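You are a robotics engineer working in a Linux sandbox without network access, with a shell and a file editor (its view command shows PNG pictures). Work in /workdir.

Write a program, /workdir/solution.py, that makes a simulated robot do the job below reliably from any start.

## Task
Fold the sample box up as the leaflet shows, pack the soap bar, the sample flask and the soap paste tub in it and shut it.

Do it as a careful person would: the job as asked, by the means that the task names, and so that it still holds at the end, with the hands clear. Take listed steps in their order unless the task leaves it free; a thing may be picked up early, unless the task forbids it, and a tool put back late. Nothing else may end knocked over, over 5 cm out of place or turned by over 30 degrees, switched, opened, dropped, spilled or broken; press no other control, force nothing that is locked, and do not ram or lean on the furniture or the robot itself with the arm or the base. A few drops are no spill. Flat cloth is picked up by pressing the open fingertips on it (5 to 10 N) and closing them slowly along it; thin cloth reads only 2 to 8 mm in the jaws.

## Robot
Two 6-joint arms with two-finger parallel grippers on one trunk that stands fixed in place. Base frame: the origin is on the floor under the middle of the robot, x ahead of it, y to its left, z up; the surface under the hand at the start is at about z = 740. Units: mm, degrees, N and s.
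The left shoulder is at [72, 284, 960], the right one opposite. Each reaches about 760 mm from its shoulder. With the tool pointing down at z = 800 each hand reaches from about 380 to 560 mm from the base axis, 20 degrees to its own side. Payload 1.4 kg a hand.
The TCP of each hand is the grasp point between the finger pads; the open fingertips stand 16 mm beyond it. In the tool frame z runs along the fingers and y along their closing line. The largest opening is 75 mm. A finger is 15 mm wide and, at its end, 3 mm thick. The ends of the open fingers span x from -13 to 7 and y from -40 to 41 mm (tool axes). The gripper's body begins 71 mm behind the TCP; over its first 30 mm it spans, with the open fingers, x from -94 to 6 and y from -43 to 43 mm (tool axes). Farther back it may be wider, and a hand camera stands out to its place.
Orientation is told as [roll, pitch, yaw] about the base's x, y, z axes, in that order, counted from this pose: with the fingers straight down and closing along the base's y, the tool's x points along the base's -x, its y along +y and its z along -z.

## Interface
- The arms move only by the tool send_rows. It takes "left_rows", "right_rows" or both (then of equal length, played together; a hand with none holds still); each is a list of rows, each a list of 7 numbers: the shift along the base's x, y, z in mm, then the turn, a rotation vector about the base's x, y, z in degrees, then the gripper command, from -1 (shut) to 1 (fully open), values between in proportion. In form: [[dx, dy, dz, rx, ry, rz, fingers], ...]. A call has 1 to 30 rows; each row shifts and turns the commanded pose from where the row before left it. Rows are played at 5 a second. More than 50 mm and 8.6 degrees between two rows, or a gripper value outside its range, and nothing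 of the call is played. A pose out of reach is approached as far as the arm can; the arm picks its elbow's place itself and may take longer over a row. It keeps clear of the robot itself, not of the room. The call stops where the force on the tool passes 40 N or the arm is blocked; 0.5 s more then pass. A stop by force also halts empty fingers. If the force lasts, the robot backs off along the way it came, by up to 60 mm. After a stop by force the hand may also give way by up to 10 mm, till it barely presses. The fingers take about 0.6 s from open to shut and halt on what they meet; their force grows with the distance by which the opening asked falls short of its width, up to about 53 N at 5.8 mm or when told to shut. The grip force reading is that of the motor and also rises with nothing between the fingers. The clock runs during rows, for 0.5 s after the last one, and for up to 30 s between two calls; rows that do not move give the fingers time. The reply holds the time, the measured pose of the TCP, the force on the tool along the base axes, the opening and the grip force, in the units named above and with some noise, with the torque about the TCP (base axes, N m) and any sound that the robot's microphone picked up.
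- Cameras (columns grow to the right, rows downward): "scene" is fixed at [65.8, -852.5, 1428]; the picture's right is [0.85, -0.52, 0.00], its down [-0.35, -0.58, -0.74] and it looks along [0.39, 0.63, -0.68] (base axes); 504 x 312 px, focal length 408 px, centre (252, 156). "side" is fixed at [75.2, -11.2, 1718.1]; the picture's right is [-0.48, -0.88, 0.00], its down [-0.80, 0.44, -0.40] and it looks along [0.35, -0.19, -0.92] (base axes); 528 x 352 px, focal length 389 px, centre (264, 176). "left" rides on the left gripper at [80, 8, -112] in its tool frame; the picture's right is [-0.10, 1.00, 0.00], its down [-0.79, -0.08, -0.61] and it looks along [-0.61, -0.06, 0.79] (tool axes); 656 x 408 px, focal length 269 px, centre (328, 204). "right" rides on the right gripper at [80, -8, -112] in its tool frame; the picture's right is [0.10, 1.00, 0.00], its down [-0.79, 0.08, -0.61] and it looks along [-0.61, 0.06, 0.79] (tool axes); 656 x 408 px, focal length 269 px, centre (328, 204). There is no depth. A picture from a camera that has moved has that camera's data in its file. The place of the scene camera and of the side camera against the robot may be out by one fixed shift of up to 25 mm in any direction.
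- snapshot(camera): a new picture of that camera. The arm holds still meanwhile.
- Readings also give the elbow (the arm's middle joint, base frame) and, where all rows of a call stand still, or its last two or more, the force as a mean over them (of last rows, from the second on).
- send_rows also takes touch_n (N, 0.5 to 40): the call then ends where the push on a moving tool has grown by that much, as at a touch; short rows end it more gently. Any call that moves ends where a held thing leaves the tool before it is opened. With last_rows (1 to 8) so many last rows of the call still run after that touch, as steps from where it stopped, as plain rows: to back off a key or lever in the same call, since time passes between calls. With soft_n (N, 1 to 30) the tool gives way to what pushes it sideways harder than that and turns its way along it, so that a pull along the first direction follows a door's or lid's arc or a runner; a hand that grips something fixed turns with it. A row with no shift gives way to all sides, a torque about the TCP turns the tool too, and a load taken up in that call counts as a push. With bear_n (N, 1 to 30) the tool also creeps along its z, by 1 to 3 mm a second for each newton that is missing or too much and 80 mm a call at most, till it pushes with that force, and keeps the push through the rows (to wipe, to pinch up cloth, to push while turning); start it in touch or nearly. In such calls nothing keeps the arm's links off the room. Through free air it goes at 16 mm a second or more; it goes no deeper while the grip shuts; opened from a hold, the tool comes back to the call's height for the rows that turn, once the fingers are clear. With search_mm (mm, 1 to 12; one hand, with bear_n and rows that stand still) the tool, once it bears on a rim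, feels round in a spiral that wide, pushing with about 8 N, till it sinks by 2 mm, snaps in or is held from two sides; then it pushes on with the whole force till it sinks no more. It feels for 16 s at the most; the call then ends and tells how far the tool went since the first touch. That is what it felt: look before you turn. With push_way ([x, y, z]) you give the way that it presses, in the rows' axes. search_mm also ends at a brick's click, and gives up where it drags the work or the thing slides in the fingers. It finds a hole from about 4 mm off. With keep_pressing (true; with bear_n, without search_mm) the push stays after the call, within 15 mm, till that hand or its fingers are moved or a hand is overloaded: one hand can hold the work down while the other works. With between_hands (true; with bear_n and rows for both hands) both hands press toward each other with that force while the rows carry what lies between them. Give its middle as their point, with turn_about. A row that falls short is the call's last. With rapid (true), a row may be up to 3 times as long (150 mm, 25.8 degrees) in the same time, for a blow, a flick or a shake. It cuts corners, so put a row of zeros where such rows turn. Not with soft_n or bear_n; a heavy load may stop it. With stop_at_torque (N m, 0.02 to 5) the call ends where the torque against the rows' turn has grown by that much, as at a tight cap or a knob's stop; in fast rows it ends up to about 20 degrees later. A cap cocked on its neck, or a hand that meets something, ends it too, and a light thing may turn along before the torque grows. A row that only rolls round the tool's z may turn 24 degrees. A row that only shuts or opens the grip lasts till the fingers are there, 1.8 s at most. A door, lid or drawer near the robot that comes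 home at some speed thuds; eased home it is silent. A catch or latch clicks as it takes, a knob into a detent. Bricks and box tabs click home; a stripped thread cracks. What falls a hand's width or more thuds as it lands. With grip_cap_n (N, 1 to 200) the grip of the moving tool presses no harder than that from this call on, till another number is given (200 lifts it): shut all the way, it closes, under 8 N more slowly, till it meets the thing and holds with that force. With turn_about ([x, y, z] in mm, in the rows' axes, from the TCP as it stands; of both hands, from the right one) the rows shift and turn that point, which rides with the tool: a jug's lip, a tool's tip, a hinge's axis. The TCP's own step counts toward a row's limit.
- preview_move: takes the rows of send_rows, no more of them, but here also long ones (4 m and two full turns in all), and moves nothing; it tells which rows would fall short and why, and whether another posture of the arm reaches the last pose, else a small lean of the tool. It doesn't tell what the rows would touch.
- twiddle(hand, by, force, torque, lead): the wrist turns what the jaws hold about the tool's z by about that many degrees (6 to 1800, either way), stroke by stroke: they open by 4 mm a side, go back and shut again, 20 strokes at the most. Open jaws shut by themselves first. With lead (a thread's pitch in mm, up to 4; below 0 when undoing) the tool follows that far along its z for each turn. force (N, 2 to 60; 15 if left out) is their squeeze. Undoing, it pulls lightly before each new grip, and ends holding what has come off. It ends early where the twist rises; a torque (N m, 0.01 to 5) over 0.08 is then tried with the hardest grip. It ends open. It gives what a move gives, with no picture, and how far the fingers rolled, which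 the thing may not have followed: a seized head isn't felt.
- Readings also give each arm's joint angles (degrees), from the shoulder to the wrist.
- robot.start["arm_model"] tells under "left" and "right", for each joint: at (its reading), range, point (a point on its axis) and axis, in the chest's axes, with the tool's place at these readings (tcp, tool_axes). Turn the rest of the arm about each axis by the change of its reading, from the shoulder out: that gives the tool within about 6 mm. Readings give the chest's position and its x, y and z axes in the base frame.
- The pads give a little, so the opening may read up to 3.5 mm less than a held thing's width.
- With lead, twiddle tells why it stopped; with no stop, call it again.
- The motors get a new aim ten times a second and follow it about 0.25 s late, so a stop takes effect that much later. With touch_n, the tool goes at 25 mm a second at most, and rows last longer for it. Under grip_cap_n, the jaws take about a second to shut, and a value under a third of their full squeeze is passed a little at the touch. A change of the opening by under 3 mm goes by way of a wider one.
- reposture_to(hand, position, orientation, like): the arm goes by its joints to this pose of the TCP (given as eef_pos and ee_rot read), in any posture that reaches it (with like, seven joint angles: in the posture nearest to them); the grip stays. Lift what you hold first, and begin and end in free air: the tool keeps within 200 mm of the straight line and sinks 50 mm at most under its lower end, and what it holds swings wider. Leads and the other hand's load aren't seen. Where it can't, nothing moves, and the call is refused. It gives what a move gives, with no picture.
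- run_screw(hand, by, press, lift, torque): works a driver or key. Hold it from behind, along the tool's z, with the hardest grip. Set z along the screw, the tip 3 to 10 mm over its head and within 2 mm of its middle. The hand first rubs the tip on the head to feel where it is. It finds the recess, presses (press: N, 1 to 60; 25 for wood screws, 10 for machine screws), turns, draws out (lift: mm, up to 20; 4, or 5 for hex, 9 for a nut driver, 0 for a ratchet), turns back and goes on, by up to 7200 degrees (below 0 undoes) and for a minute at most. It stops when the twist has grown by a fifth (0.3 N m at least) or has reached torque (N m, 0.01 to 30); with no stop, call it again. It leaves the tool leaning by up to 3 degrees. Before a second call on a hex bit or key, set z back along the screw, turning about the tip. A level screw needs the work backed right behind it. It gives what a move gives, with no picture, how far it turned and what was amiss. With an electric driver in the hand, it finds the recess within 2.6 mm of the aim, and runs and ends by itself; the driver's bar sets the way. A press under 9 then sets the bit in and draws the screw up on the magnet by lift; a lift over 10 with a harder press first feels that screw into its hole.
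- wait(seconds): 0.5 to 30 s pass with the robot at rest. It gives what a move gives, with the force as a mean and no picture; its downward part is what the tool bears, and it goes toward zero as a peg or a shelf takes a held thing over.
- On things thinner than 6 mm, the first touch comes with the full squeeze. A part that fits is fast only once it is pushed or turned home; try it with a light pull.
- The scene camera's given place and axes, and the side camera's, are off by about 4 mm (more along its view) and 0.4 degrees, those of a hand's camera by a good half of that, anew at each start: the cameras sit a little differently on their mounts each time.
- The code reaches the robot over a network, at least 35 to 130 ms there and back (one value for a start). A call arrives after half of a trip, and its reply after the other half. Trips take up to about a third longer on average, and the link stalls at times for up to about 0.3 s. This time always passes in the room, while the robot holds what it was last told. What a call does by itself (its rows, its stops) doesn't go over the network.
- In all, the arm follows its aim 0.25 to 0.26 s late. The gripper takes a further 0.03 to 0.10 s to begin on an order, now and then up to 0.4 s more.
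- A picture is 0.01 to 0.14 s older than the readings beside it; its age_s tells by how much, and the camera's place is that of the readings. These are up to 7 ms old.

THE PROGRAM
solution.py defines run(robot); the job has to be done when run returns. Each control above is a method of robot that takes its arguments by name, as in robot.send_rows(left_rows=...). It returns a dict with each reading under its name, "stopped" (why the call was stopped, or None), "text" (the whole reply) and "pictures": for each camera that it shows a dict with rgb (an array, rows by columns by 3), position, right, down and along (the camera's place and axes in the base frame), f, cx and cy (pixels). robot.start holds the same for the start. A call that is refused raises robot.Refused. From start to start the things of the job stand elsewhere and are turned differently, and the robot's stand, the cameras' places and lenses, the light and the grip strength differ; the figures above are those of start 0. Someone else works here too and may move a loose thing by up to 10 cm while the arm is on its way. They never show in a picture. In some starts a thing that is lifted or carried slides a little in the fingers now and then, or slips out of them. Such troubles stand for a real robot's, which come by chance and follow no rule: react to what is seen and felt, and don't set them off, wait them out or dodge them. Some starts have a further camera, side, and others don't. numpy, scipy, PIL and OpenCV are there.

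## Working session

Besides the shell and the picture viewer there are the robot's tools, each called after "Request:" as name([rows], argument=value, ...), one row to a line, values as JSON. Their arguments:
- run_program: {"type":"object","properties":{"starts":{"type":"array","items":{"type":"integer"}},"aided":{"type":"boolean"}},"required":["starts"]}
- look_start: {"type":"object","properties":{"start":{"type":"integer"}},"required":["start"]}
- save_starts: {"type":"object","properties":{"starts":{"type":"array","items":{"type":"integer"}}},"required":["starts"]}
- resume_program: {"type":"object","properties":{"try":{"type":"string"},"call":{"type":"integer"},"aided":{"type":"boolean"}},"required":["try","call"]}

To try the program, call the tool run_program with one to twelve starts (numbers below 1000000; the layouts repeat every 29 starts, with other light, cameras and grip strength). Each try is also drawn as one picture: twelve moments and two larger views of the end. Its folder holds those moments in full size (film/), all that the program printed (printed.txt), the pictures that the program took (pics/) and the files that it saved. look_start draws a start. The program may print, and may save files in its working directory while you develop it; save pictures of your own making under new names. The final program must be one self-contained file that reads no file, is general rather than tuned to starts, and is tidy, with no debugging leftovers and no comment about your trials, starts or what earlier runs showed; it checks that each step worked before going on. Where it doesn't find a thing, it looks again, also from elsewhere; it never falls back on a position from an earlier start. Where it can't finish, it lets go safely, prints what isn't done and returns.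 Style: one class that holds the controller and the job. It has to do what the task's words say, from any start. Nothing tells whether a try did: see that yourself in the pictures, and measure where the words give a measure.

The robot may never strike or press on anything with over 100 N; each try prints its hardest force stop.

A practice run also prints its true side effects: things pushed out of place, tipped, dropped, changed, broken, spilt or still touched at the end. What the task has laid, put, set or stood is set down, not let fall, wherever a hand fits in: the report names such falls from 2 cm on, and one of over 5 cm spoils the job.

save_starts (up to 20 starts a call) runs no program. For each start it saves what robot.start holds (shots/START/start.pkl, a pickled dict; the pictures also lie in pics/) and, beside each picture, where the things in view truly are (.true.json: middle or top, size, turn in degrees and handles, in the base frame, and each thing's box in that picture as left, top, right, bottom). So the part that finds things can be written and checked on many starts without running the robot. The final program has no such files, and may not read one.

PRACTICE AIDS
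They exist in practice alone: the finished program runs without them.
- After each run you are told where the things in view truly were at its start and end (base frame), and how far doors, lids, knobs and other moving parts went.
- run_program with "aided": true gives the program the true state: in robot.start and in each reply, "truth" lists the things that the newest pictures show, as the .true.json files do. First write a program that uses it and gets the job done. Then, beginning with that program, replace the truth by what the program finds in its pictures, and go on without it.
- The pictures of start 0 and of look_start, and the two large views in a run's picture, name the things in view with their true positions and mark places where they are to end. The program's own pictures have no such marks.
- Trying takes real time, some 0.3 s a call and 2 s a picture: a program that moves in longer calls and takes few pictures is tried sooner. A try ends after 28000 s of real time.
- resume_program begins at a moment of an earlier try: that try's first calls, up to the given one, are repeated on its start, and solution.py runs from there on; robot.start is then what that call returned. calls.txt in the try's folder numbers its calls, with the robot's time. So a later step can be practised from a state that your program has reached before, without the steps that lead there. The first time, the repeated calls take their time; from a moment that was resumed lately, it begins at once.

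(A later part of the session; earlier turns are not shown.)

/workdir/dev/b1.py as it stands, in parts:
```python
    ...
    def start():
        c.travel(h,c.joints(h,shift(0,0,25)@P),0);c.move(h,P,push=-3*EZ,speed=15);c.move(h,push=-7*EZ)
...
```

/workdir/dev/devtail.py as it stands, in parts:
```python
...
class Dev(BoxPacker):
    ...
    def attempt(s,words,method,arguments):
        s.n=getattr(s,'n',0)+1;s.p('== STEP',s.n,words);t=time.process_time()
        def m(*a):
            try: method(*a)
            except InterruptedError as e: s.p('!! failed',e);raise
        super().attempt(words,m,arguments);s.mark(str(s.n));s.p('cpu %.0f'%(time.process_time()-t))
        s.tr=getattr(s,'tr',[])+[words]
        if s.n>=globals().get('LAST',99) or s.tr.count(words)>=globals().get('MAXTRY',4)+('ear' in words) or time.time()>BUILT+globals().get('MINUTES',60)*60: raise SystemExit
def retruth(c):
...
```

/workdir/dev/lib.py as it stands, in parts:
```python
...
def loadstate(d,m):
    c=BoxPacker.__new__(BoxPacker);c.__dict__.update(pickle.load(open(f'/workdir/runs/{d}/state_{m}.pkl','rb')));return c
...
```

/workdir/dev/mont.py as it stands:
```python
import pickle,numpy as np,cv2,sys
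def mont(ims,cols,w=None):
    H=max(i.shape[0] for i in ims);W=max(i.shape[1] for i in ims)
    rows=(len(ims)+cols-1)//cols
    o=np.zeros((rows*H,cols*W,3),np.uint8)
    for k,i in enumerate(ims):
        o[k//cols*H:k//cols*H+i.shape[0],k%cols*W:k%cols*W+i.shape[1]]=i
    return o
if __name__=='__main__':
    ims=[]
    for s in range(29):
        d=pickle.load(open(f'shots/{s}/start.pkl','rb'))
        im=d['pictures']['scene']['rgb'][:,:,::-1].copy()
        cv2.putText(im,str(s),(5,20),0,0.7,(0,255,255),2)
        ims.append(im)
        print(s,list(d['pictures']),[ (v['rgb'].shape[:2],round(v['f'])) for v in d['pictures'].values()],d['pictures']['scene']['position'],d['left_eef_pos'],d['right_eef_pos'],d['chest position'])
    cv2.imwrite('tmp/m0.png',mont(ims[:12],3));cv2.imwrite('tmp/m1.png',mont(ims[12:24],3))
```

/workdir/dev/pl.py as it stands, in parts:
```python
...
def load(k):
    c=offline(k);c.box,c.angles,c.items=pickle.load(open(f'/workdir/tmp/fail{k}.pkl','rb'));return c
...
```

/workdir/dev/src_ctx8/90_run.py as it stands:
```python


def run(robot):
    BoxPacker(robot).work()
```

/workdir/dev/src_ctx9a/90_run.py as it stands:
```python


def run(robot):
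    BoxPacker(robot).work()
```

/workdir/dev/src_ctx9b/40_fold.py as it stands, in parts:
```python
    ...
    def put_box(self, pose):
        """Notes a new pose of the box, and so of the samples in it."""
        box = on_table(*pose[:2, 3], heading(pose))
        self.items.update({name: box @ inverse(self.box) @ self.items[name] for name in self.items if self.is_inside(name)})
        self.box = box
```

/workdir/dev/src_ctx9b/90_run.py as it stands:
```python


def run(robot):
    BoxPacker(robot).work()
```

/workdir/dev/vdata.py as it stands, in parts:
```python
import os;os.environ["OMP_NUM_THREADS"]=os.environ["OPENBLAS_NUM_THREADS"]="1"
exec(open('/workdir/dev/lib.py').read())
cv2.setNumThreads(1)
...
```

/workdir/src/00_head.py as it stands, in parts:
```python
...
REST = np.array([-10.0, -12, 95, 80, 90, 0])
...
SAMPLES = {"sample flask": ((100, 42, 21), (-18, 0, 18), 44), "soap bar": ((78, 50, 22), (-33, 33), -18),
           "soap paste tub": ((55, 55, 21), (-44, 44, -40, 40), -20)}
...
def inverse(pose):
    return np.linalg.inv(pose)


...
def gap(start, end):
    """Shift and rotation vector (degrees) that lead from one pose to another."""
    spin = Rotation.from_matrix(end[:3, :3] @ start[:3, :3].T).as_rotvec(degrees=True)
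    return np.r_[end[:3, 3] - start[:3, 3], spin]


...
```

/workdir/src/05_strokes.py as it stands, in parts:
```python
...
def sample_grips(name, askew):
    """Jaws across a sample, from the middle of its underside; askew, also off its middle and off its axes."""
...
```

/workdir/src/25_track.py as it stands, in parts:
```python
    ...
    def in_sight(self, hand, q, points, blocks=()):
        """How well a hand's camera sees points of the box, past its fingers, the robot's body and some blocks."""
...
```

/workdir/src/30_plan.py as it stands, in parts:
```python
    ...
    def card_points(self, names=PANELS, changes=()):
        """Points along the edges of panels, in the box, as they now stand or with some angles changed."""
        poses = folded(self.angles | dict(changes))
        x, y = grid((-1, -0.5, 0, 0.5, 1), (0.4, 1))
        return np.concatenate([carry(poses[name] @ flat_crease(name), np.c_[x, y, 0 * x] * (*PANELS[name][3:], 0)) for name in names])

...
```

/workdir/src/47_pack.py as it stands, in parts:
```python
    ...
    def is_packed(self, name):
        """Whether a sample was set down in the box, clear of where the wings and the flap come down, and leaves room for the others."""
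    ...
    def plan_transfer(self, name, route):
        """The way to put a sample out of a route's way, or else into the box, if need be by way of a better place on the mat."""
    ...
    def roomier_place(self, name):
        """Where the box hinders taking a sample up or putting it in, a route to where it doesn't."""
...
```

```bash
cd /workdir && cat src/20_calib.py src/25_track.py src/04s_samples.py
```

```text
    # ---- the cameras

    def look(self, camera):
        """A new picture, with the camera's pose as well as it is known."""
        view = dict(self.robot.snapshot(camera=camera)["pictures"][camera])
        if camera in HANDS:
            view["pose"] = self.tip(camera) @ self.arms[camera].mount
        else:
            view["pose"] = frame(np.c_[view["right"], view["down"], view["along"]], view["position"] + self.scene_shift)
        self.balance(camera, view)
        find_edges(view, self.own_parts(camera, view))
        return view

    def balance(self, camera, view):
        """Evens out a picture's colours by those of the card, since the light may change at any time."""
        image = view["rgb"].astype(np.float32)
        white = self.whites.get(camera, np.median(image[image.min(2) >= np.percentile(image.min(2), 80)], 0) + 1)
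        if self.box is not None:
            colours = sample(image, project(view, view["pose"], face_points(self.box_state())), 0)
            colours = colours[is_card(colours * 210 / white)]
            if len(colours) > 30:
                white = self.whites[camera] = np.median(colours / colours[:, 1:2], 0) * np.percentile(colours[:, 1], 80)
        view["image"] = np.float32(image * 170 / white)

    def own_parts(self, camera, view):
        """Where a camera sees the robot's arms."""
        mask = np.zeros(view["rgb"].shape[:2], np.uint8)
        for hand, arm in self.arms.items():
            width = self.reading[hand + "_width"]
            if hand == camera:
                mask |= finger_mask(view, arm.mount, width)
                continue
            centres, radii = arm_balls(hand, self.true_joints(hand), width)
            centres = carry(inverse(view["pose"]) @ arm.stand, centres)
            for centre, radius in zip(centres, radii):
                if centre[2] > 2 * radius:
                    cv2.fillConvexPoly(mask, np.int32(project(view, np.eye(4), centre + (radius + 3) * COMPASS)), 1)
        return mask

    def find_mount(self, hand, views):
        """Finds how a camera sits on its hand from the silhouettes of the open fingers."""
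        shade = np.log(np.max([view["rgb"].max(2) for view in views], 0).astype(np.float32) + 5)
        ends = [(a * (1, side, 1), b * (1, side, 1), side) for side in (1, -1) for a, b in zip(FINGER, FINGER[1:])]
        points = np.array([a + (b - a) * t - TIP * EZ for a, b, _ in ends for t in np.linspace(0.2, 0.8, 6)])
        ways = np.repeat([unit(b - a) * side for a, b, side in ends], 6, 0)
        mount = self.arms[hand].mount

        def pixels(step, where=points):
            return project(views[0], nudge(mount, step), where)

        normals = unit(pixels(np.zeros(6), points + ways) - pixels(np.zeros(6)))[:, ::-1] * (-1, 1)
        trials = np.c_[np.mgrid[-8:9, -7:8, -8:9].reshape(3, -1).T, np.zeros((17 * 15 * 17, 3))]
        spots = project(views[0], mount, points - trials[:, None, :3])
        contrast = sample(shade, spots + 2 * normals, 0) - sample(shade, spots - 2 * normals, 0)
        step = trials[np.clip(contrast, -0.4, 0.4).sum(1).argmax()]
        across = np.arange(-3, 3.1, 0.5)
        for _ in range(3):
            values = np.exp(sample(shade, pixels(step)[:, None] + across[:, None] * normals[:, None], 0))
            rise = np.clip(np.diff(values), 1e-3, None) ** 2
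            found = pixels(step) + normals * (rise @ (across[1:] - 0.25) / rise.sum(1))[:, None]
            trust = np.clip((values[:, -1] / values[:, 0] - 1.2) * 2, 0, 1)
            step = least_squares(lambda s: np.r_[trust * ((pixels(s) - found) * normals).sum(1), s / (3, 3, 3, .1, .1, .1)],
                                 step, loss="soft_l1", f_scale=0.5).x
        self.arms[hand].mount = nudge(mount, step)

    @staticmethod
    def card_edges(view):
        """Pixels where pale card borders on the green mat, with normals toward the mat."""
        image = cv2.GaussianBlur(view["image"], (0, 0), 0.7)
        red = image[..., 0]
        slope = np.dstack([cv2.Sobel(red, -1, 1, 0), cv2.Sobel(red, -1, 0, 1)]) / 8
        steep = np.linalg.norm(slope, axis=2)
        rows, columns = np.nonzero(steep > 4)
        pixels, normals = np.c_[columns, rows][:32000].astype(float), -unit(slope[rows, columns])[:32000]
        before, here, after = sample(steep, pixels + np.array([-1, 0, 1])[:, None, None] * normals)
        inner, outer = sample(image, pixels + np.array([-3.5, 4.5])[:, None, None] * normals)
        keep = ((here >= before) & (here > after) & (inner[:, 0] > 1.35 * outer[:, 0]) & (inner.max(1) < 1.3 * inner.min(1))
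                & (outer[:, 1] * inner[:, 0] > 1.17 * outer[:, 0] * inner[:, 1])
                & (outer[:, 1] * inner[:, 2] > 1.05 * outer[:, 2] * inner[:, 1]))
        peak = 0.5 * (before - after)[keep] / (before - 2 * here + after)[keep]
        return pixels[keep] + peak[:, None] * normals[keep], normals[keep]

    def fit_blank(self, view, guess, reach):
        """A camera's pose against the flat blank, searched within a reach (mm) of the guess.

        Gives the pose, its information matrix and the length of the outline that was seen.
        """
        pixels, normals = self.card_edges(view)
        if len(pixels) < 60:
            return guess, np.zeros((6, 6)), 0
        pixels, normals = pixels[::len(pixels) // 900 + 1], normals[::len(pixels) // 900 + 1]
        points, outward = outline_points(1.5).swapaxes(0, 1)
        tree = cKDTree(np.c_[points[:, :2], 25 * outward[:, :2]])

        def laid(camera):
            spots = unproject(view, camera, pixels, CARD)[:, :2]
            along = unproject(view, camera, pixels + normals[:, ::-1] * (1, -1), CARD)[:, :2] - spots
            return spots, unit(along)[:, ::-1] * (1, -1)

        def refine(camera, gates):
            for gate in gates:
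                spots, ways = laid(camera)
                nearest = tree.query(np.c_[spots, 25 * ways])[1]
                close = ((np.linalg.norm(spots - points[nearest, :2], axis=1) < gate)
                         & ((ways * outward[nearest, :2]).sum(1) > 0.9))
                if close.sum() < 30:
                    return camera, np.zeros((6, 6)), 0
                edge, out = points[nearest[close]], outward[nearest[close]]
                edge[:, 2] -= 0.8 * CARD * (((camera[:3, 3] - edge) * out).sum(1) > 0)
                across = unit(project(view, camera, edge + np.cross(EZ, out)) - project(view, camera, edge))[:, ::-1] * (1, -1)

                def misfit(step):
                    moved = nudge(camera, step)
                    return np.r_[((project(view, moved, edge) - pixels[close]) * across).sum(1),
                                 gap(guess, moved) * gate / (60, 60, 60, 15, 15, 15)]

                result = least_squares(misfit, np.zeros(6), loss="cauchy", f_scale=gate / 3, max_nfev=8)
                camera = nudge(camera, result.x)
            seen = 6 * len(np.unique(nearest[close][np.abs(result.fun[:-6]) < 1] // 4))
            return camera, result.jac[:-6].T @ result.jac[:-6] * 300 / close.sum(), seen

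        spots, ways = (part[::4] for part in laid(guess))
        centre = np.r_[np.median(spots, 0), 0]
        offsets = np.mgrid[-reach:reach + 1:6, -reach:reach + 1:6].reshape(2, -1).T
        starts = []
        for yaw in np.arange(-(reach // 18), reach // 18 + 1) * 3:
            spin = shift(*centre) @ turn(EZ, yaw) @ shift(*-centre)
            trial = spots @ spin[:2, :2].T + spin[:2, 3] + offsets[:, None]
            facing = np.broadcast_to(25 * ways @ spin[:2, :2].T, trial.shape)
            cost = np.minimum(tree.query(np.dstack([trial, facing]), distance_upper_bound=16)[0], 16).mean(1)
            starts.append((cost.min(), shift(*offsets[cost.argmin()], 0) @ spin @ guess))
        starts = [guess] + [pose for _, pose in sorted(starts, key=lambda start: start[0])[:3]]
        return max((refine(pose, (22, 14, 9, 5, 3, 2)) for pose in starts), key=lambda fit: fit[2])

    def sight_blank(self, hand, view, reach):
        """Adds a hand camera's sight of the flat blank to the calibration."""
        arm, q = self.arms[hand], self.read_joints(hand)
        camera, information, seen = self.fit_blank(view, inverse(self.box) @ self.tip(hand) @ arm.mount, reach)
        if seen > 250:
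            spread = np.linalg.inv(information + 1e-6 * np.eye(6)) + np.diag([0.7, 0.7, 0.7, 0.15, 0.15, 0.15]) ** 2
            self.sightings.append(SimpleNamespace(hand=hand, q=q, terms=self.error_terms(hand, q, arm.play), camera=camera, view=view,
                                                  read=forward(hand, q)[:3, 3], weight=np.linalg.cholesky(np.linalg.inv(spread)).T))
            self.calibrate()

    def calibrate(self):
        """Fits both arms' errors (joints, then stand) and the blank's place to all sightings."""
        usual = np.r_[np.zeros(6), 0.1, 0.1, 0.5, 0.5, 0.2, 0.13, 0.04, 0.04, 0.12, 0.08, np.zeros(6)]
        scatter = np.r_[0.6, 1.5, 1.5, 3, 2, 2, 0.1, 0.15, 0.3, 0.3, np.full(6, 0.05), 15, 15, 10, 0.5, 0.7, 0.5]
        middle = np.array([350.0, 0, 800])
        start = np.concatenate([self.arms[hand].error for hand in HANDS] + [self.box_state()[:3]])

        def stand(error):
            return nudge(shift(*middle), error[16:]) @ shift(*-middle)

        def misfit(x):
            errors = dict(zip(HANDS, x[:44].reshape(2, 22)))
            parts = [(errors[hand] - usual) / scatter for hand in HANDS]
            for s in self.sightings:
                tip = stand(errors[s.hand]) @ forward(s.hand, s.q + s.terms @ errors[s.hand][:16])
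                camera = inverse(on_table(*x[44:])) @ tip @ self.arms[s.hand].mount
                parts += [s.weight @ gap(s.camera, camera), (tip[:3, 3] - s.read) / 15]
            return np.concatenate([*parts, (x - start)[44:] / 100])

        x = least_squares(misfit, start, loss="soft_l1", f_scale=2, max_nfev=10, x_scale="jac").x
        for hand, error in zip(HANDS, x[:44].reshape(2, 22)):
            arm, before = self.arms[hand], self.true_joints(hand)
            arm.error, arm.stand = error, stand(error)
            arm.aim = arm.aim + self.true_joints(hand) - before
        self.box = on_table(*x[44:])

    def circle_blank(self, hand):
        """Shows the blank to a hand's camera in postures as unlike as can be."""
        ways = self.ways_for(hand, view_stroke((0, -10, 0), (220, 280)), self.box)
        ways, rim = [way for way in ways if way.cost < ways[0].cost + 1.6], outline_points(10)[:, 0]
        rim = rim[carry(inverse(self.table) @ self.box, rim)[:, 0] > MAT[:, 0].min()]
        sights = [self.in_sight(hand, way.q, rim).sum() for way in ways]
        ways, used = [way for way, sight in zip(ways, sights) if sight >= min(14, np.median(sights))], []
        way = max(ways, key=lambda way: way.grip[2, 3] - 40 * way.cost, default=None)
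        for _ in ways[:6]:
            self.travel(hand, way.q[0])
            view = self.look(hand)
            if not used:
                self.find_mount(hand, [view, self.robot.start["pictures"][hand]])
            self.sight_blank(hand, view, 18 if any(s.hand == hand for s in self.sightings) else 54)
            used.append(way.q[0])
            way = max(ways, key=lambda way: np.linalg.norm((way.q - used) * (1, 1, 1, 1, 1.5, 0.7), axis=1).min())
        self.travel(hand, REST)

    def survey(self):
        """Finds the table and the blank, and calibrates both arms and the fixed camera on the blank while it lies still."""
        first = self.look("scene")
        self.room = furniture(on_table(*find_table([first])), 35)
        for hand in HANDS:
            self.travel(hand, REST, 75)
        scenes = [first, self.look("scene")]
        self.table = on_table(*find_table(scenes))
        self.room = furniture(self.table, 35)
        for _ in range(3):
            place = find_blank(scenes[-1:], self.table)
            self.box, self.sightings = on_table(*place), []
            before, _, seen = self.fit_blank(scenes[-1], inverse(self.box) @ first["pose"], 18)
            for hand in HANDS:
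                self.circle_blank(hand)
            scenes.append(self.look("scene"))
            camera, _, still_seen = self.fit_blank(scenes[-1], before, 18)
            drift = np.subtract(*(project(first, pose, np.array([-150 * EY, 250 * EY])) for pose in (before, camera)))
            still = still_seen > 150 if seen > 250 else np.abs(find_blank(scenes[-1:], self.table) - place).max() < 15
            if still and len(self.sightings) > 5 and np.linalg.norm(drift) < 4:
                break
        self.scene_shift = carry(self.box, 70 * EY) - carry(first["pose"] @ inverse(camera), 70 * EY)
        for view in scenes:
            view["pose"] = shift(*self.scene_shift) @ view["pose"]
        views = [dict(sighting.view, pose=self.box @ sighting.camera) for sighting in self.sightings] + scenes
        self.table = on_table(*find_table(views))
        self.room = furniture(self.table, 10)
        for view in scenes:
            self.spot_samples(view)
        for name in SAMPLES:
            if name not in self.items:
                with suppress(InterruptedError):
                    self.find_sample(name)

    # ---- keeping track

    def in_sight(self, hand, q, points, blocks=()):
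        """How well a hand's camera sees points of the box, past its fingers, the robot's body and some blocks."""
        view, cameras = self.robot.start["pictures"][hand], self.pose_at(hand, q) @ self.arms[hand].mount
        points, eyes = carry(self.box, points), cameras[:, None, :3, 3]
        x, y, z = np.moveaxis(carry(inverse(cameras), points), -1, 0)
        past = points + (eyes - points) * (800 - points[:, 2:]) / (eyes - points)[..., 2:]
        seen = ((np.abs(x) * view["f"] < 0.92 * view["cx"] * z) & (np.abs(y) * view["f"] < 0.9 * view["cy"] * z)
                & (y < 0.9 * np.maximum(np.abs(x) - 0.3 * z, 0) - 0.16 * z) & (np.minimum(past, 2 * past - points)[..., 0] > 165))
        rays = np.linspace(eyes[:, 0], points.mean(0), 40, axis=1)
        seen = seen * np.interp(clearance((rays, 0), blocks), (3, 20), (0.1, 1))[..., None]
        return seen * np.interp(z, (150, 400), (1, 0.6)) * np.interp(unit(eyes - points)[..., 2], (0.4, 0.85), (0.3, 1))

    def view_of(self, points, weights, distances, least=0, blocks=()):
        """The picture of the hand that can see most of some points of the box, and which of them it shows."""
        stroke, choices = view_stroke(np.average(points, 0, weights), distances), []
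        for hand in HANDS:
            if ways := self.ways_for(hand, stroke, self.box):
                sights = self.in_sight(hand, np.array([way.q[0] for way in ways]), points, blocks)
                choices += [(sight @ weights * (1 - way.cost / 15), way, sight) for way, sight in zip(ways, sights)]
        worth, way, sight = max(choices, key=lambda choice: choice[0], default=(0, None, None))
        if worth <= least:
            return [], False
        self.travel(way.hand, way.q[0], 75)
        view = self.look(way.hand)
        self.travel(way.hand, REST)
        return [view], sight > 0

    def box_state(self):
        return np.r_[self.box[:2, 3], heading(self.box), list(self.angles.values())]

    def track_box(self, views, margins):
        """Fits the box to views, seeking it farther off where need be; gives how sure the fit is."""
        fixed = FRONT + SIDES if self.locked else ()
        margins, fits = {name: margins[name] for name in PANELS if name in margins and name not in fixed}, []
        for reach in (20, 112):
            if not fits or fits[0][1] < 0.6:
                fits.append(fit_box(views, self.box_state(), margins, reach))
        state, sure = max(fits, key=lambda fit: fit[1] + 0.15 * (fit is fits[0]))
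        if sure > 0.35:
            self.put_box(on_table(*state[:3]))
            self.angles.update({name: angle for name, angle in zip(PANELS, state[3:]) if name not in fixed})
        return sure

    def observe(self, focus=()):
        """Finds where the box and the samples are and how the panels stand, most closely those in focus."""
        for wanted in (0.75, 0.5, 0):
            views, margins = [self.look("scene")], dict.fromkeys(focus, 12)
            self.track_box(views, dict.fromkeys(focus, 40))
            before, points = self.box, self.card_points()
            weights = np.repeat([1 / len(PANELS) + (name in focus) / max(len(focus), 1) for name in PANELS], len(points) // len(PANELS))
            for least in (0, 0.13 * weights.sum()):
                view, shown = self.view_of(points, weights, (200, 260, 320), least)
                views, weights = views + view, np.where(shown, 0.05, 1) * weights
            sure = self.track_box(views, dict.fromkeys(SIDES + EARS + LID[2:], 40) | margins)
            if sure > wanted and np.linalg.norm(gap(before, self.box)) < 40:
                break
            focus = (*focus, "front wall", "back wall")
        for view in views:
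            self.spot_samples(view)

    def sight_sample(self, name, view):
        """A sample's pose as a view shows it, and the share of its silhouette that bears this out.

        Where only a part of it shows, and that within its known outline, the known pose stands.
        """
        patches = sample_patches(name, view, self.table)
        fits = [fit_sample(name, view, patch) for patch in patches]
        fits += [(self.items[name], 0.5) for patch in patches if name in self.items and lies_within(name, view, patch, self.items[name])]
        pose, share = max(fits, key=lambda fit: fit[1], default=(np.eye(4), 0))
        turned = heading(inverse(pose) @ self.items.get(name, pose))
        if name != "soap paste tub":
            turned = 0 if name == "sample flask" and share > 0.8 else 180 * round(turned / 180)
        return pose @ turn(EZ, turned), share

    def spot_samples(self, view):
        """Notes the samples that a view shows for the first time, or clearly in another place."""
        for name in SAMPLES:
            pose, share = self.sight_sample(name, view)
            moved = np.linalg.norm(gap(self.items.get(name, np.eye(4)), pose))
            if share > 0.5 and moved > (np.linalg.norm((view["pose"] - pose)[:3, 3]) / 60 if share > 0.8 else 40):
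                self.items[name] = pose

    def track_sample(self, name, view):
        pose, share = self.sight_sample(name, view)
        if share > 0.35:
            self.items[name] = pose
        return share > 0.35

    def check_sample(self, name, view):
        """Sets a sample's place right across the line of sight; it must still be near where it was."""
        pose, share = self.sight_sample(name, view)
        step, ray = gap(self.items[name], pose), unit((pose - view["pose"])[:3, 3])
        step[:3] -= ray * (step[:3] @ ray)
        pixels = project(view, view["pose"], carry(self.items[name], 0.8 * sample_corners(name)))
        sight = np.linspace(view["pose"][:3, 3], self.items[name][:3, 3], 30), 3
        in_view = clearance(sight, self.room + self.loose_blocks(self.box, SAMPLES)) > 0
        if share > 0.2 and np.linalg.norm(step) < 14:
            self.items[name] = nudge(self.items[name], step * (1, 1, 0, 1, 1, 1))
        elif in_view and sample(np.float32(sample_mask(name, view) | (view["covered"] > 0)), pixels, 1).mean() < 0.6:
            self.spot_samples(view)
            raise InterruptedError("it is not where it was")

    def find_sample(self, name):
        """Looks closely at a sample where it was last seen, then all over the mat."""
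        x, y = grid((-330, -130), (-300, -100, -450, 150, 380))
        spots = [self.lying(name)[:3, 3]] if name in self.items else []
        for spot in spots + list(carry(inverse(self.box) @ self.table, np.c_[x, y, 0 * x])):
            for _ in range(2):
                blocks = furniture(self.table, 0) + self.loose_blocks(self.box, SAMPLES)
                views, _ = self.view_of(spot + 55 * COMPASS + 15 * EZ, np.ones(len(COMPASS)), (170, 220, 280, 340), 0, blocks)
                for view in views:
                    self.spot_samples(view)
                if not views or not self.track_sample(name, views[0]):
                    break
                if np.linalg.norm(spot - (spot := self.lying(name)[:3, 3])) < 40:
                    return
        raise InterruptedError(f"the {name} is not to be seen")

def sample_corners(name):
    """Points that span a sample, from its middle."""
    length, width, height = SAMPLES[name][0]
    radius = 6 if length > width else width / 2
    ring = (radius - 0.6) * COMPASS + np.sign(COMPASS) * (length / 2 - radius, width / 2 - radius, 0)
    points = np.r_[ring + (height / 2 - 2) * EZ, ring - (height / 2 - 2) * EZ]
    if name == "sample flask":
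        return np.r_[np.minimum(points, SHOULDER), 9.5 * COMPASS[:, ::-1] + length / 2 * EX]
    return points


def sample_mask(name, view):
    """Where a view has a sample's colours."""
    hue, saturation, value = np.moveaxis(cv2.cvtColor(cv2.GaussianBlur(view["image"], (0, 0), 0.6), cv2.COLOR_RGB2HSV), -1, 0)
    return np.any([(np.abs((hue - middle + 180) % 360 - 180) < spread) & (saturation > least) & (saturation * value > 65 * least)
                   for middle, spread, least in HUES[name]], 0)


def sample_patches(name, view, table):
    """The pixels of the largest patches on the table that have a sample's colours."""
    mask = sample_mask(name, view)
    _, labels, sizes, centres = cv2.connectedComponentsWithStats(cv2.dilate(np.uint8(mask), np.ones((5, 5))))
    spots = unproject(view, view["pose"], centres, TABLE + 12)
    rays = view["pose"][:3, 3] - spots
    likely = ((block_distance(spots, (table, (*MAT.min(0), -99), (*MAT.max(0), 99))) < 5) & (sizes[:, 4] > 90)
              & (unit(rays)[:, 2] > np.where(np.linalg.norm(rays, axis=1) < 240, 0.15, 0.42)))
    return [np.argwhere(mask & (labels == i))[:, ::-1] for i in np.argsort(-sizes[:, 4]) if i and likely[i]][:3]


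def lies_within(name, view, patch, pose):
    """Whether a patch lies within the silhouette of a sample at a pose."""
    outline = project(view, view["pose"], carry(pose, 1.2 * sample_corners(name)))
    return np.all((patch @ COMPASS[:, :2].T).max(0) < (outline @ COMPASS[:, :2].T).max(0))


def fit_sample(name, view, patch):
    """The pose in which a sample's silhouette spans a patch of its colours, and the share of the silhouette that then fits."""
    reaches, corners = patch @ COMPASS[:, :2].T, sample_corners(name)
    clear = sample(view["covered"], patch[reaches.argmax(0)] + 3 * COMPASS[:, :2], 1) == 0
    middle = unproject(view, view["pose"], patch.mean(0), TABLE + 12)
    scale = 0.6 + 2 * view["f"] / np.linalg.norm(view["pose"][:3, 3] - middle)

    def pose(x, yaw, height):
        return on_table(*(middle[:2] + x[:2]), yaw + x[2]) @ shift(0, 0, SAMPLES[name][0][2] / 2 + height)

    def misfit(x, *start):
        lack = (project(view, view["pose"], carry(pose(x, *start), corners)) @ COMPASS[:, :2].T).max(0) - reaches.max(0) - 0.8
        return np.r_[np.where(clear, lack, np.minimum(lack, 0)) / scale, x / 30]

    fits = [(least_squares(misfit, np.zeros(3), args=start, loss="cauchy", max_nfev=15), start) for start in zip(*grid(range(0, 360, 60), (0, 24)))]
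    fit, start = min(fits, key=lambda fit: fit[0].cost * (1 + fit[1][1] / 12))
    return pose(fit.x, *start), np.mean(clear & (np.abs(fit.fun[:-3]) < 1.2))
```

```bash
cd /workdir && time dev/fs 19 25 9 11 6 14 3 2; cat tmp/flow.txt | cut -c1-700
```

```text
19 ok(9 53s) 25 ok(10 67s) 9 ok(6 69s) 11 ok(7 57s) 6 ok(7 46s) 14 ok(7 42s) 3 ok(5 25s) 2 ok(13 65s) 19 (45) 53s | Rs l0.4 | Ls l0.8 | Lfe | Rfe | Rfe | Lbe | Lbe | Rbe | iw >(-375,0,-10) r3.5 | fold_front r1.0 >(-335,-60,110) l4.3 | Lw >(-275,0,120) r2.2 | Lw r2.2 | Rw >(-215,-60,90) r3.2 | Rw >(-195,-60,90) r0.8 | flap >(-235,-150,40) r4.1 | fold_back >(-255,-90,70) l3.9 | ask >(-235,-60,70) | ask l6.3 | ask l0.5 | bar l2.6 | tub r3.1 | shut_box >(-215,-60,90) r4.2
25 (48) 67s | Rs l0.3 | Ls l0.9 | Lfe | Rfe | Rfe | Lbe >(-275,-60,20) r2.9 | Lbe r0.0 >(-255,-90,20) r2.7 | Rbe | Rbe >(-275,-90,20) l3.4 | iw l1.1 >(-315,0,-10) r3.5 | fold_front >(-335,-30,-20) r7.5 | Lw >(-235,-150,20) l2.8 | Lw l2.8 | Rw >(-235,-180,20) l0.9 | Rw l0.9 | flap >(-215,-240,20) l2.3 | fold_back >(-215,-180,70) l3.3 | ask r1.5 | bar r2.1 | bar l1.2 | tub l5.4 | tub l0.9 | shut_box >(-215,-210,80) r4.1
9 (45) 69s | Rs l0.5 | Ls >(-295,-90,-10) l0.9 | Lfe | Rfe | Rfe | Lbe | Lbe | Rbe | iw r4.0 | fold_front r4.6 >(-335,-120,110) l4.1 | Lw >(-275,-120,120) r1.8 | Lw r1.8 | Rw >(-195,-180,100) r1.4 | Rw r1.4 | flap >(-255,-60,140) r3.5 | fold_back >(-255,-60,130) l3.2 | ask r1.9 | bar r3.8 | bar r1.9 | tub r4.6 | tub l0.9 | shut_box r1.5
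11 (46) 57s | Rs l0.6 | Ls l1.0 | Lfe | Rfe | Rfe | Lbe | Lbe | Rbe | iw >(-375,0,-10) r3.5 | fold_front >(-335,-120,110) l5.2 | Lw >(-255,-60,110) r0.8 | Lw r0.8 | Rw >(-195,-90,90) r1.1 | Rw r1.1 | flap >(-235,-210,40) l2.8 | fold_back >(-255,-150,70) l3.8 | ask l5.0 | ask l0.4 | bar r4.4 | bar l0.7 | tub l2.3 | shut_box >(-255,-150,90) r3.5
6 (46) 46s | Rs l0.3 | Ls >(-295,-90,-10) l1.0 | Lfe | Rfe >(-315,-60,0) l1.3 | Rfe | Lbe | Lbe | Rbe | Rbe | iw >(-315,30,-10) r3.5 | fold_front >(-335,0,-20) r6.4 | Lw >(-335,-150,-20) l0.9 | Lw l0.9 | Rw l0.4 | Rw l0.4 | flap l1.6 | fold_back >(-335,-210,10) r3.8 | ask l6.3 | ask l1.0 | bar r1.8 | tub r4.8 | tub r-0.1 | shut_box >(-355,-210,0) l3.4
14 (45) 42s | Rs l0.3 | Ls l0.4 | Lfe | Rfe | Rfe | Lbe | Lbe | Rbe | Rbe >(-315,-90,0) r2.0 | iw >(-375,-60,-10) r3.5 | fold_front r1.5 >(-335,-150,110) l6.0 | Lw >(-315,-120,130) r1.3 | Lw r1.3 | Rw >(-195,-180,100) r1.4 | Rw r1.4 | flap >(-255,-90,140) r3.5 | fold_back >(-275,-60,140) l2.6 | ask l4.3 | ask l0.4 | bar r1.7 | bar r0.2 | tub r0.9 | shut_box r1.2
3 (0) 25s | Rs l1.4 | Ls l1.7 | Lfe | Lfe | Rfe >(-315,30,10) l3.9 | Rfe >(-355,-30,10) l3.7 | Lbe | Rbe | iw >(-335,120,0) l3.5 | fold_front >(-375,0,-20) r3.0 | Lw l1.8 | Lw l1.8 | Rw l1.4 | Rw l1.4 | flap l0.5 | fold_back l2.6 | ask l1.3 | bar l0.7 | tub r3.5 | shut_box >(-355,-60,-10) l3.9
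2 (90) 65s | Rs l1.1 | Ls >(-275,0,0) l1.5 | Lfe >(-295,-30,0) r3.1 | Lfe | Lfe >(-315,-30,-10) r1.2 | Rfe | Rfe | Rfe >(-255,-90,20) l4.3 | Lbe l0.3 >(-355,-150,40) r1.3 | Lbe | Lbe | Rbe | Rbe l-0.1 >(-335,-180,40) l2.9 | iw >(-335,-180,90) l3.5 | fold_front >(-355,-150,60) l4.4 | Lw >(-215,-150,90) l3.7 | Lw >(-195,-150,90) l1.4 | Rw >(-235,-240,70) r3.2 | Rw >(-235,-300,40) l1.9 | flap l1.1 | fold_back >(-335,-210,70) l4.7 | ask l0.2 | bar l2.2 | tub l2.3 | shut_box r3.4
real	3m54.208s
user	6m45.008s
sys	0m14.854s
```

```bash
cd /workdir && cat > tmp/t.py <<'EOF'
exec(open('/workdir/dev/lib.py').read())
c=loadstate('091_start38','21');c.failures=Counter()
c.robot=SimpleNamespace(start=pickle.load(open('/workdir/shots/9/start.pkl','rb')))
for n in SAMPLES:
    if not c.is_packed(n):
        t=time.time();w=c.plan_transfer(n,());print(n,w and w.cost,time.time()-t)
        t=time.time();r=c.roomier_place(n);print(r and gap(np.eye(4),inverse(c.table)@r[-1]),gap(np.eye(4),inverse(c.table)@c.box),time.time()-t)
        if r:
            b=c.box;c.put_box(r[-1]);w=c.plan_transfer(n,());print(w and w.cost);c.put_box(b)
for n in SAMPLES: print(n,len(sample_grips(n,True)[0]),len(sample_grips(n,False)[0]))
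print(c.in_sight('left',np.array([REST]),c.card_points()).sum())
EOF
python3 tmp/t.py; cat dev/build.py
```

```text
soap paste tub None 7.392559766769409
[-255.  -90.    0.    0.    0.  170.] [-316.4 -176.7    0.     0.     0.   169.4] 6.168379068374634
5.001676425724146
sample flask 3102 66
soap bar 4166 66
soap paste tub 3960 792
42.35796638490065
import sys,glob,base64,zlib,pickle
src=''.join(open(f).read() for f in sorted(glob.glob('/workdir/src/[0-8]*.py')))
if len(sys.argv)>1:
    src+=open('/workdir/dev/devtail.py').read()
    st=None;src+='\nBUILT=%d\n'%__import__('time').time()
    if len(sys.argv)>2:
        d=pickle.load(open(f'/workdir/runs/{sys.argv[2]}/state_{sys.argv[3]}.pkl','rb'));d['reading'].pop('pictures',None)
        print('resume call',d['calls']);st=base64.b64encode(zlib.compress(pickle.dumps(d)))
    src+='\nimport base64,zlib\nSTATE=%s\n'%('zlib.decompress(base64.b64decode(%r))'%st if st else None)
    src+=open(f'/workdir/dev/{sys.argv[1]}.py').read()
else: src+=open('/workdir/src/90_run.py').read()
open('/workdir/solution.py','w').write(src)
compile(src,'solution.py','exec')
```

```bash
cd /workdir && sed -i "s/globals().get('MAXTRY',4)/globals().get('MAXTRY',5)/" dev/devtail.py && python3 dev/build.py all
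```

```text
(no output)
```

Request:
run_program(starts=[32,38,48,54,31,41,52,40,43,49,55,44], aided=true)

```text
start 32: the program ran to its end; ended at 2903 s after 1192 calls; force stops 1, the hardest at 40 N; side effects: none; picture: runs/094_start32/film.png
truly, at the start (base frame, mm): sample box middle [432.0, 201.0, 741.0], turned 22.0 degrees; soap bar middle [463.0, -67.0, 751.0], turned 164.0 degrees; sample box inside top [432.0, 202.0, 743.0], turned 22.0 degrees; sample flask middle [383.0, -171.0, 750.0], turned -1.0 degrees; soap paste tub middle [563.0, -175.0, 750.0], turned -31.0 degrees; sample box left side middle [324.0, 158.0, 741.0], turned to 0.0 degrees (shut 90.0, open 0.0); sample box left back ear middle [285.0, 257.0, 741.0], turned to 0.0 degrees (shut 90.0, open 0.0); sample box left front ear middle [364.0, 58.0, 741.0], turned to -0.0 degrees (shut 90.0, open 0.0); sample box back wall middle [393.0, 300.0, 741.0], turned to -0.0 degrees (shut 90.0, open 0.0); sample box front wall middle [471.0, 102.0, 741.0], turned to -0.0 degrees (shut 90.0, open 0.0); sample box wall top middle [481.0, 76.0, 741.0], turned to -0.0 degrees (shut 90.0, open 0.0); sample box left lid wing middle [256.0, 358.0, 741.0], turned to 0.0 degrees (shut 90.0, open 0.0); sample box inner wall middle [491.0, 50.0, 741.0], turned to -0.0 degrees (shut 90.0, open 0.0); sample box lid middle [356.0, 394.0, 741.0], turned to -0.0 degrees (shut 90.0, open 0.0); sample box right side middle [540.0, 243.0, 741.0], turned to 0.0 degrees (shut 90.0, open 0.0); sample box right back ear middle [501.0, 342.0, 741.0], turned to 0.0 degrees (shut 90.0, open 0.0)
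truly, at the end (base frame, mm): sample box middle [370.0, 196.0, 741.0], turned -12.0 degrees; soap bar middle [390.0, 176.0, 754.0], turned 169.0 degrees; sample box inside top [370.0, 198.0, 743.0], turned -12.0 degrees; sample flask middle [401.0, 242.0, 753.0], turned -13.0 degrees; soap paste tub middle [323.0, 212.0, 753.0], turned 64.0 degrees; sample box left lid wing middle [326.0, 398.0, 816.0], turned to 99.0 degrees (shut 90.0, open 0.0); sample box lid flap middle [425.0, 458.0, 852.0], turned to 47.9 degrees (shut 90.0, open 0.0); sample box lid middle [410.0, 386.0, 798.0], turned to -0.7 degrees (shut 90.0, open 0.0); sample box left back ear middle [323.0, 287.0, 766.0], turned to 89.1 degrees (shut 90.0, open 0.0); sample box left side middle [280.0, 215.0, 766.0], turned to 89.0 degrees (shut 90.0, open 0.0); sample box right lid wing middle [493.0, 363.0, 816.0], turned to 90.9 degrees (shut 90.0, open 0.0); sample box back wall middle [391.0, 298.0, 753.0], turned to 27.3 degrees (shut 90.0, open 0.0); sample box right back ear middle [449.0, 261.0, 766.0], turned to 87.8 degrees (shut 90.0, open 0.0); sample box wall top middle [354.0, 119.0, 791.0], turned to 85.9 degrees (shut 90.0, open 0.0); sample box left front ear middle [292.0, 132.0, 767.0], turned to 89.6 degrees (shut 90.0, open 0.0); refill can middle [530.0, -485.0, 823.0], turned -90.0 degrees
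truly, parts that move: sample box left side turns from 90 (shut) to 0 (open) degrees: 0 at the start, 0 to 139.5 on the way, 89 at the end; sample box left back ear turns from 90 (shut) to 0 (open) degrees: 0 at the start, -7.1 to 151.4 on the way, 89.1 at the end; sample box left front ear turns from 90 (shut) to 0 (open) degrees: -0 at the start, -6.9 to 150.7 on the way, 89.6 at the end; sample box back wall turns from 90 (shut) to 0 (open) degrees: -0 at the start, -2.3 to 66.9 on the way, 27.3 at the end; sample box front wall turns from 90 (shut) to 0 (open) degrees: -0 at the start, -0.4 to 90.6 on the way, 89.4 at the end; sample box wall top turns from 90 (shut) to 0 (open) degrees: -0 at the start, -1.4 to 88.6 on the way, 85.9 at the end; sample box left lid wing turns from 90 (shut) to 0 (open) degrees: 0 at the start, 0 to 166 on the way, 99 at the end; sample box inner wall turns from 90 (shut) to 0 (open) degrees: -0 at the start, -0 to 125.2 on the way, 93.2 at the end
Could not crease the inner wall: the card slipped out of the fingers
Could not fold the back wall up: the box is not where it was
Could not pack the sample flask: it is not where it was

start 38: the program ran to its end; ended at 2904 s after 1067 calls; force stops 0; side effects: none; picture: runs/094_start38/film.png
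truly, at the start (base frame, mm): sample box middle [380.0, 97.0, 741.0], turned 25.0 degrees; soap bar middle [559.0, -159.0, 751.0], turned -24.0 degrees; sample box inside top [380.0, 98.0, 743.0], turned 25.0 degrees; sample flask middle [644.0, 64.0, 750.0], turned 64.0 degrees; soap paste tub middle [722.0, -128.0, 750.0], turned 40.0 degrees; sample box back wall middle [335.0, 193.0, 741.0], turned to -0.0 degrees (shut 90.0, open 0.0); sample box left front ear middle [321.0, -50.0, 741.0], turned to -0.0 degrees (shut 90.0, open 0.0); sample box lid middle [293.0, 284.0, 741.0], turned to 0.0 degrees (shut 90.0, open 0.0); sample box right back ear middle [441.0, 241.0, 741.0], turned to 0.0 degrees (shut 90.0, open 0.0); sample box left back ear middle [231.0, 143.0, 741.0], turned to 0.0 degrees (shut 90.0, open 0.0); sample box right lid wing middle [387.0, 332.0, 741.0], turned to 0.0 degrees (shut 90.0, open 0.0); sample box right side middle [486.0, 146.0, 741.0], turned to 0.0 degrees (shut 90.0, open 0.0); sample box left lid wing middle [195.0, 242.0, 741.0], turned to 0.0 degrees (shut 90.0, open 0.0); sample box left side middle [275.0, 47.0, 741.0], turned to 0.0 degrees (shut 90.0, open 0.0); sample box inner wall middle [449.0, -50.0, 741.0], turned to 0.0 degrees (shut 90.0, open 0.0); sample box wall top middle [437.0, -25.0, 741.0], turned to -0.0 degrees (shut 90.0, open 0.0)
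truly, at the end (base frame, mm): sample box middle [380.0, 30.0, 741.0], turned -163.0 degrees; soap bar middle [405.0, 56.0, 754.0], turned 17.0 degrees; sample box inside top [380.0, 28.0, 743.0], turned -163.0 degrees; sample flask middle [376.0, -11.0, 753.0], turned 16.0 degrees; soap paste tub middle [737.0, -9.0, 750.0], turned 61.0 degrees; sample box lid flap middle [456.0, -224.0, 849.0], turned to 59.8 degrees (shut 90.0, open 0.0); sample box right lid wing middle [353.0, -176.0, 814.0], turned to 94.9 degrees (shut 90.0, open 0.0); box folding leaflet middle [535.0, 377.0, 873.0], turned -46.0 degrees; sample box lid middle [436.0, -157.0, 796.0], turned to -0.9 degrees (shut 90.0, open 0.0); sample box wall top middle [357.0, 105.0, 791.0], turned to 84.6 degrees (shut 90.0, open 0.0); sample box front wall middle [356.0, 108.0, 766.0], turned to 89.4 degrees (shut 90.0, open 0.0); sample box inner wall middle [358.0, 101.0, 767.0], turned to 94.5 degrees (shut 90.0, open 0.0); sample box left lid wing middle [515.0, -128.0, 814.0], turned to 99.6 degrees (shut 90.0, open 0.0); sample box right front ear middle [297.0, 87.0, 767.0], turned to 89.6 degrees (shut 90.0, open 0.0); sample box left front ear middle [417.0, 123.0, 767.0], turned to 89.6 degrees (shut 90.0, open 0.0); sample box right back ear middle [341.0, -65.0, 766.0], turned to 88.0 degrees (shut 90.0, open 0.0)
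truly, parts that move: sample box back wall turns from 90 (shut) to 0 (open) degrees: -0 at the start, -1 to 65.5 on the way, 26.4 at the end; sample box left front ear turns from 90 (shut) to 0 (open) degrees: -0 at the start, -6.5 to 150.7 on the way, 89.6 at the end; sample box lid turns from 90 (shut) to 0 (open) degrees: 0 at the start, -1.1 to 7 on the way, -0.9 at the end; sample box right back ear turns from 90 (shut) to 0 (open) degrees: 0 at the start, -3.9 to 149.1 on the way, 88 at the end; sample box left back ear turns from 90 (shut) to 0 (open) degrees: 0 at the start, -6.7 to 149.6 on the way, 88.2 at the end; sample box right lid wing turns from 90 (shut) to 0 (open) degrees: 0 at the start, 0 to 158.7 on the way, 94.9 at the end; sample box right side turns from 90 (shut) to 0 (open) degrees: 0 at the start, 0 to 137.2 on the way, 88.9 at the end; sample box left lid wing turns from 90 (shut) to 0 (open) degrees: 0 at the start, 0 to 167 on the way, 99.6 at the end
Could not fold the right side up: the card slipped out of the fingers
Could not pack the soap paste tub: no arm can get at it
Could not pack the soap paste tub: no arm can get at it
Could not pack the soap paste tub: no arm can get at it

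start 48: the program ran to its end; ended at 2722 s after 1071 calls; force stops 0; side effects: none; picture: runs/094_start48/film.png
truly, at the start (base frame, mm): sample box middle [384.0, 181.0, 741.0], turned 38.0 degrees; soap bar middle [526.0, -97.0, 751.0], turned -21.0 degrees; sample box inside top [383.0, 182.0, 743.0], turned 38.0 degrees; sample flask middle [717.0, 26.0, 750.0], turned -179.0 degrees; soap paste tub middle [593.0, -3.0, 750.0], turned 114.0 degrees; sample box left front ear middle [359.0, 25.0, 741.0], turned to -0.0 degrees (shut 90.0, open 0.0); sample box back wall middle [319.0, 265.0, 741.0], turned to -0.0 degrees (shut 90.0, open 0.0); sample box left side middle [293.0, 109.0, 741.0], turned to 0.0 degrees (shut 90.0, open 0.0); sample box left back ear middle [228.0, 193.0, 741.0], turned to 0.0 degrees (shut 90.0, open 0.0); sample box front wall middle [450.0, 97.0, 741.0], turned to -0.0 degrees (shut 90.0, open 0.0); sample box right side middle [476.0, 252.0, 741.0], turned to 0.0 degrees (shut 90.0, open 0.0); sample box right back ear middle [411.0, 335.0, 741.0], turned to 0.0 degrees (shut 90.0, open 0.0); sample box wall top middle [467.0, 75.0, 741.0], turned to -0.0 degrees (shut 90.0, open 0.0); sample box lid middle [257.0, 344.0, 741.0], turned to 0.0 degrees (shut 90.0, open 0.0); sample box inner wall middle [484.0, 53.0, 741.0], turned to 0.0 degrees (shut 90.0, open 0.0); sample box left lid wing middle [171.0, 281.0, 741.0], turned to 0.0 degrees (shut 90.0, open 0.0)
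truly, at the end (base frame, mm): sample box middle [366.0, 278.0, 741.0], turned -154.0 degrees; soap bar middle [326.0, 280.0, 754.0], turned 29.0 degrees; sample box inside top [366.0, 276.0, 743.0], turned -154.0 degrees; sample flask middle [370.0, 231.0, 753.0], turned -154.0 degrees; soap paste tub middle [391.0, 311.0, 753.0], turned -157.0 degrees; sample box wall top middle [332.0, 348.0, 791.0], turned to 83.1 degrees (shut 90.0, open 0.0); sample box lid middle [369.0, 271.0, 789.0], turned to 93.3 degrees (shut 90.0, open 0.0); sample box right front ear middle [275.0, 321.0, 766.0], turned to 89.6 degrees (shut 90.0, open 0.0); sample box lid flap middle [335.0, 341.0, 768.0], turned to 86.4 degrees (shut 90.0, open 0.0); sample box inner wall middle [333.0, 345.0, 767.0], turned to 96.0 degrees (shut 90.0, open 0.0); sample box front wall middle [330.0, 351.0, 766.0], turned to 89.5 degrees (shut 90.0, open 0.0); sample box right lid wing middle [289.0, 236.0, 771.0], turned to 90.4 degrees (shut 90.0, open 0.0); sample box right side middle [283.0, 238.0, 766.0], turned to 89.4 degrees (shut 90.0, open 0.0); sample box left front ear middle [388.0, 375.0, 766.0], turned to 89.6 degrees (shut 90.0, open 0.0); sample box left lid wing middle [444.0, 311.0, 771.0], turned to 94.9 degrees (shut 90.0, open 0.0); sample box left side middle [448.0, 317.0, 766.0], turned to 89.6 degrees (shut 90.0, open 0.0)
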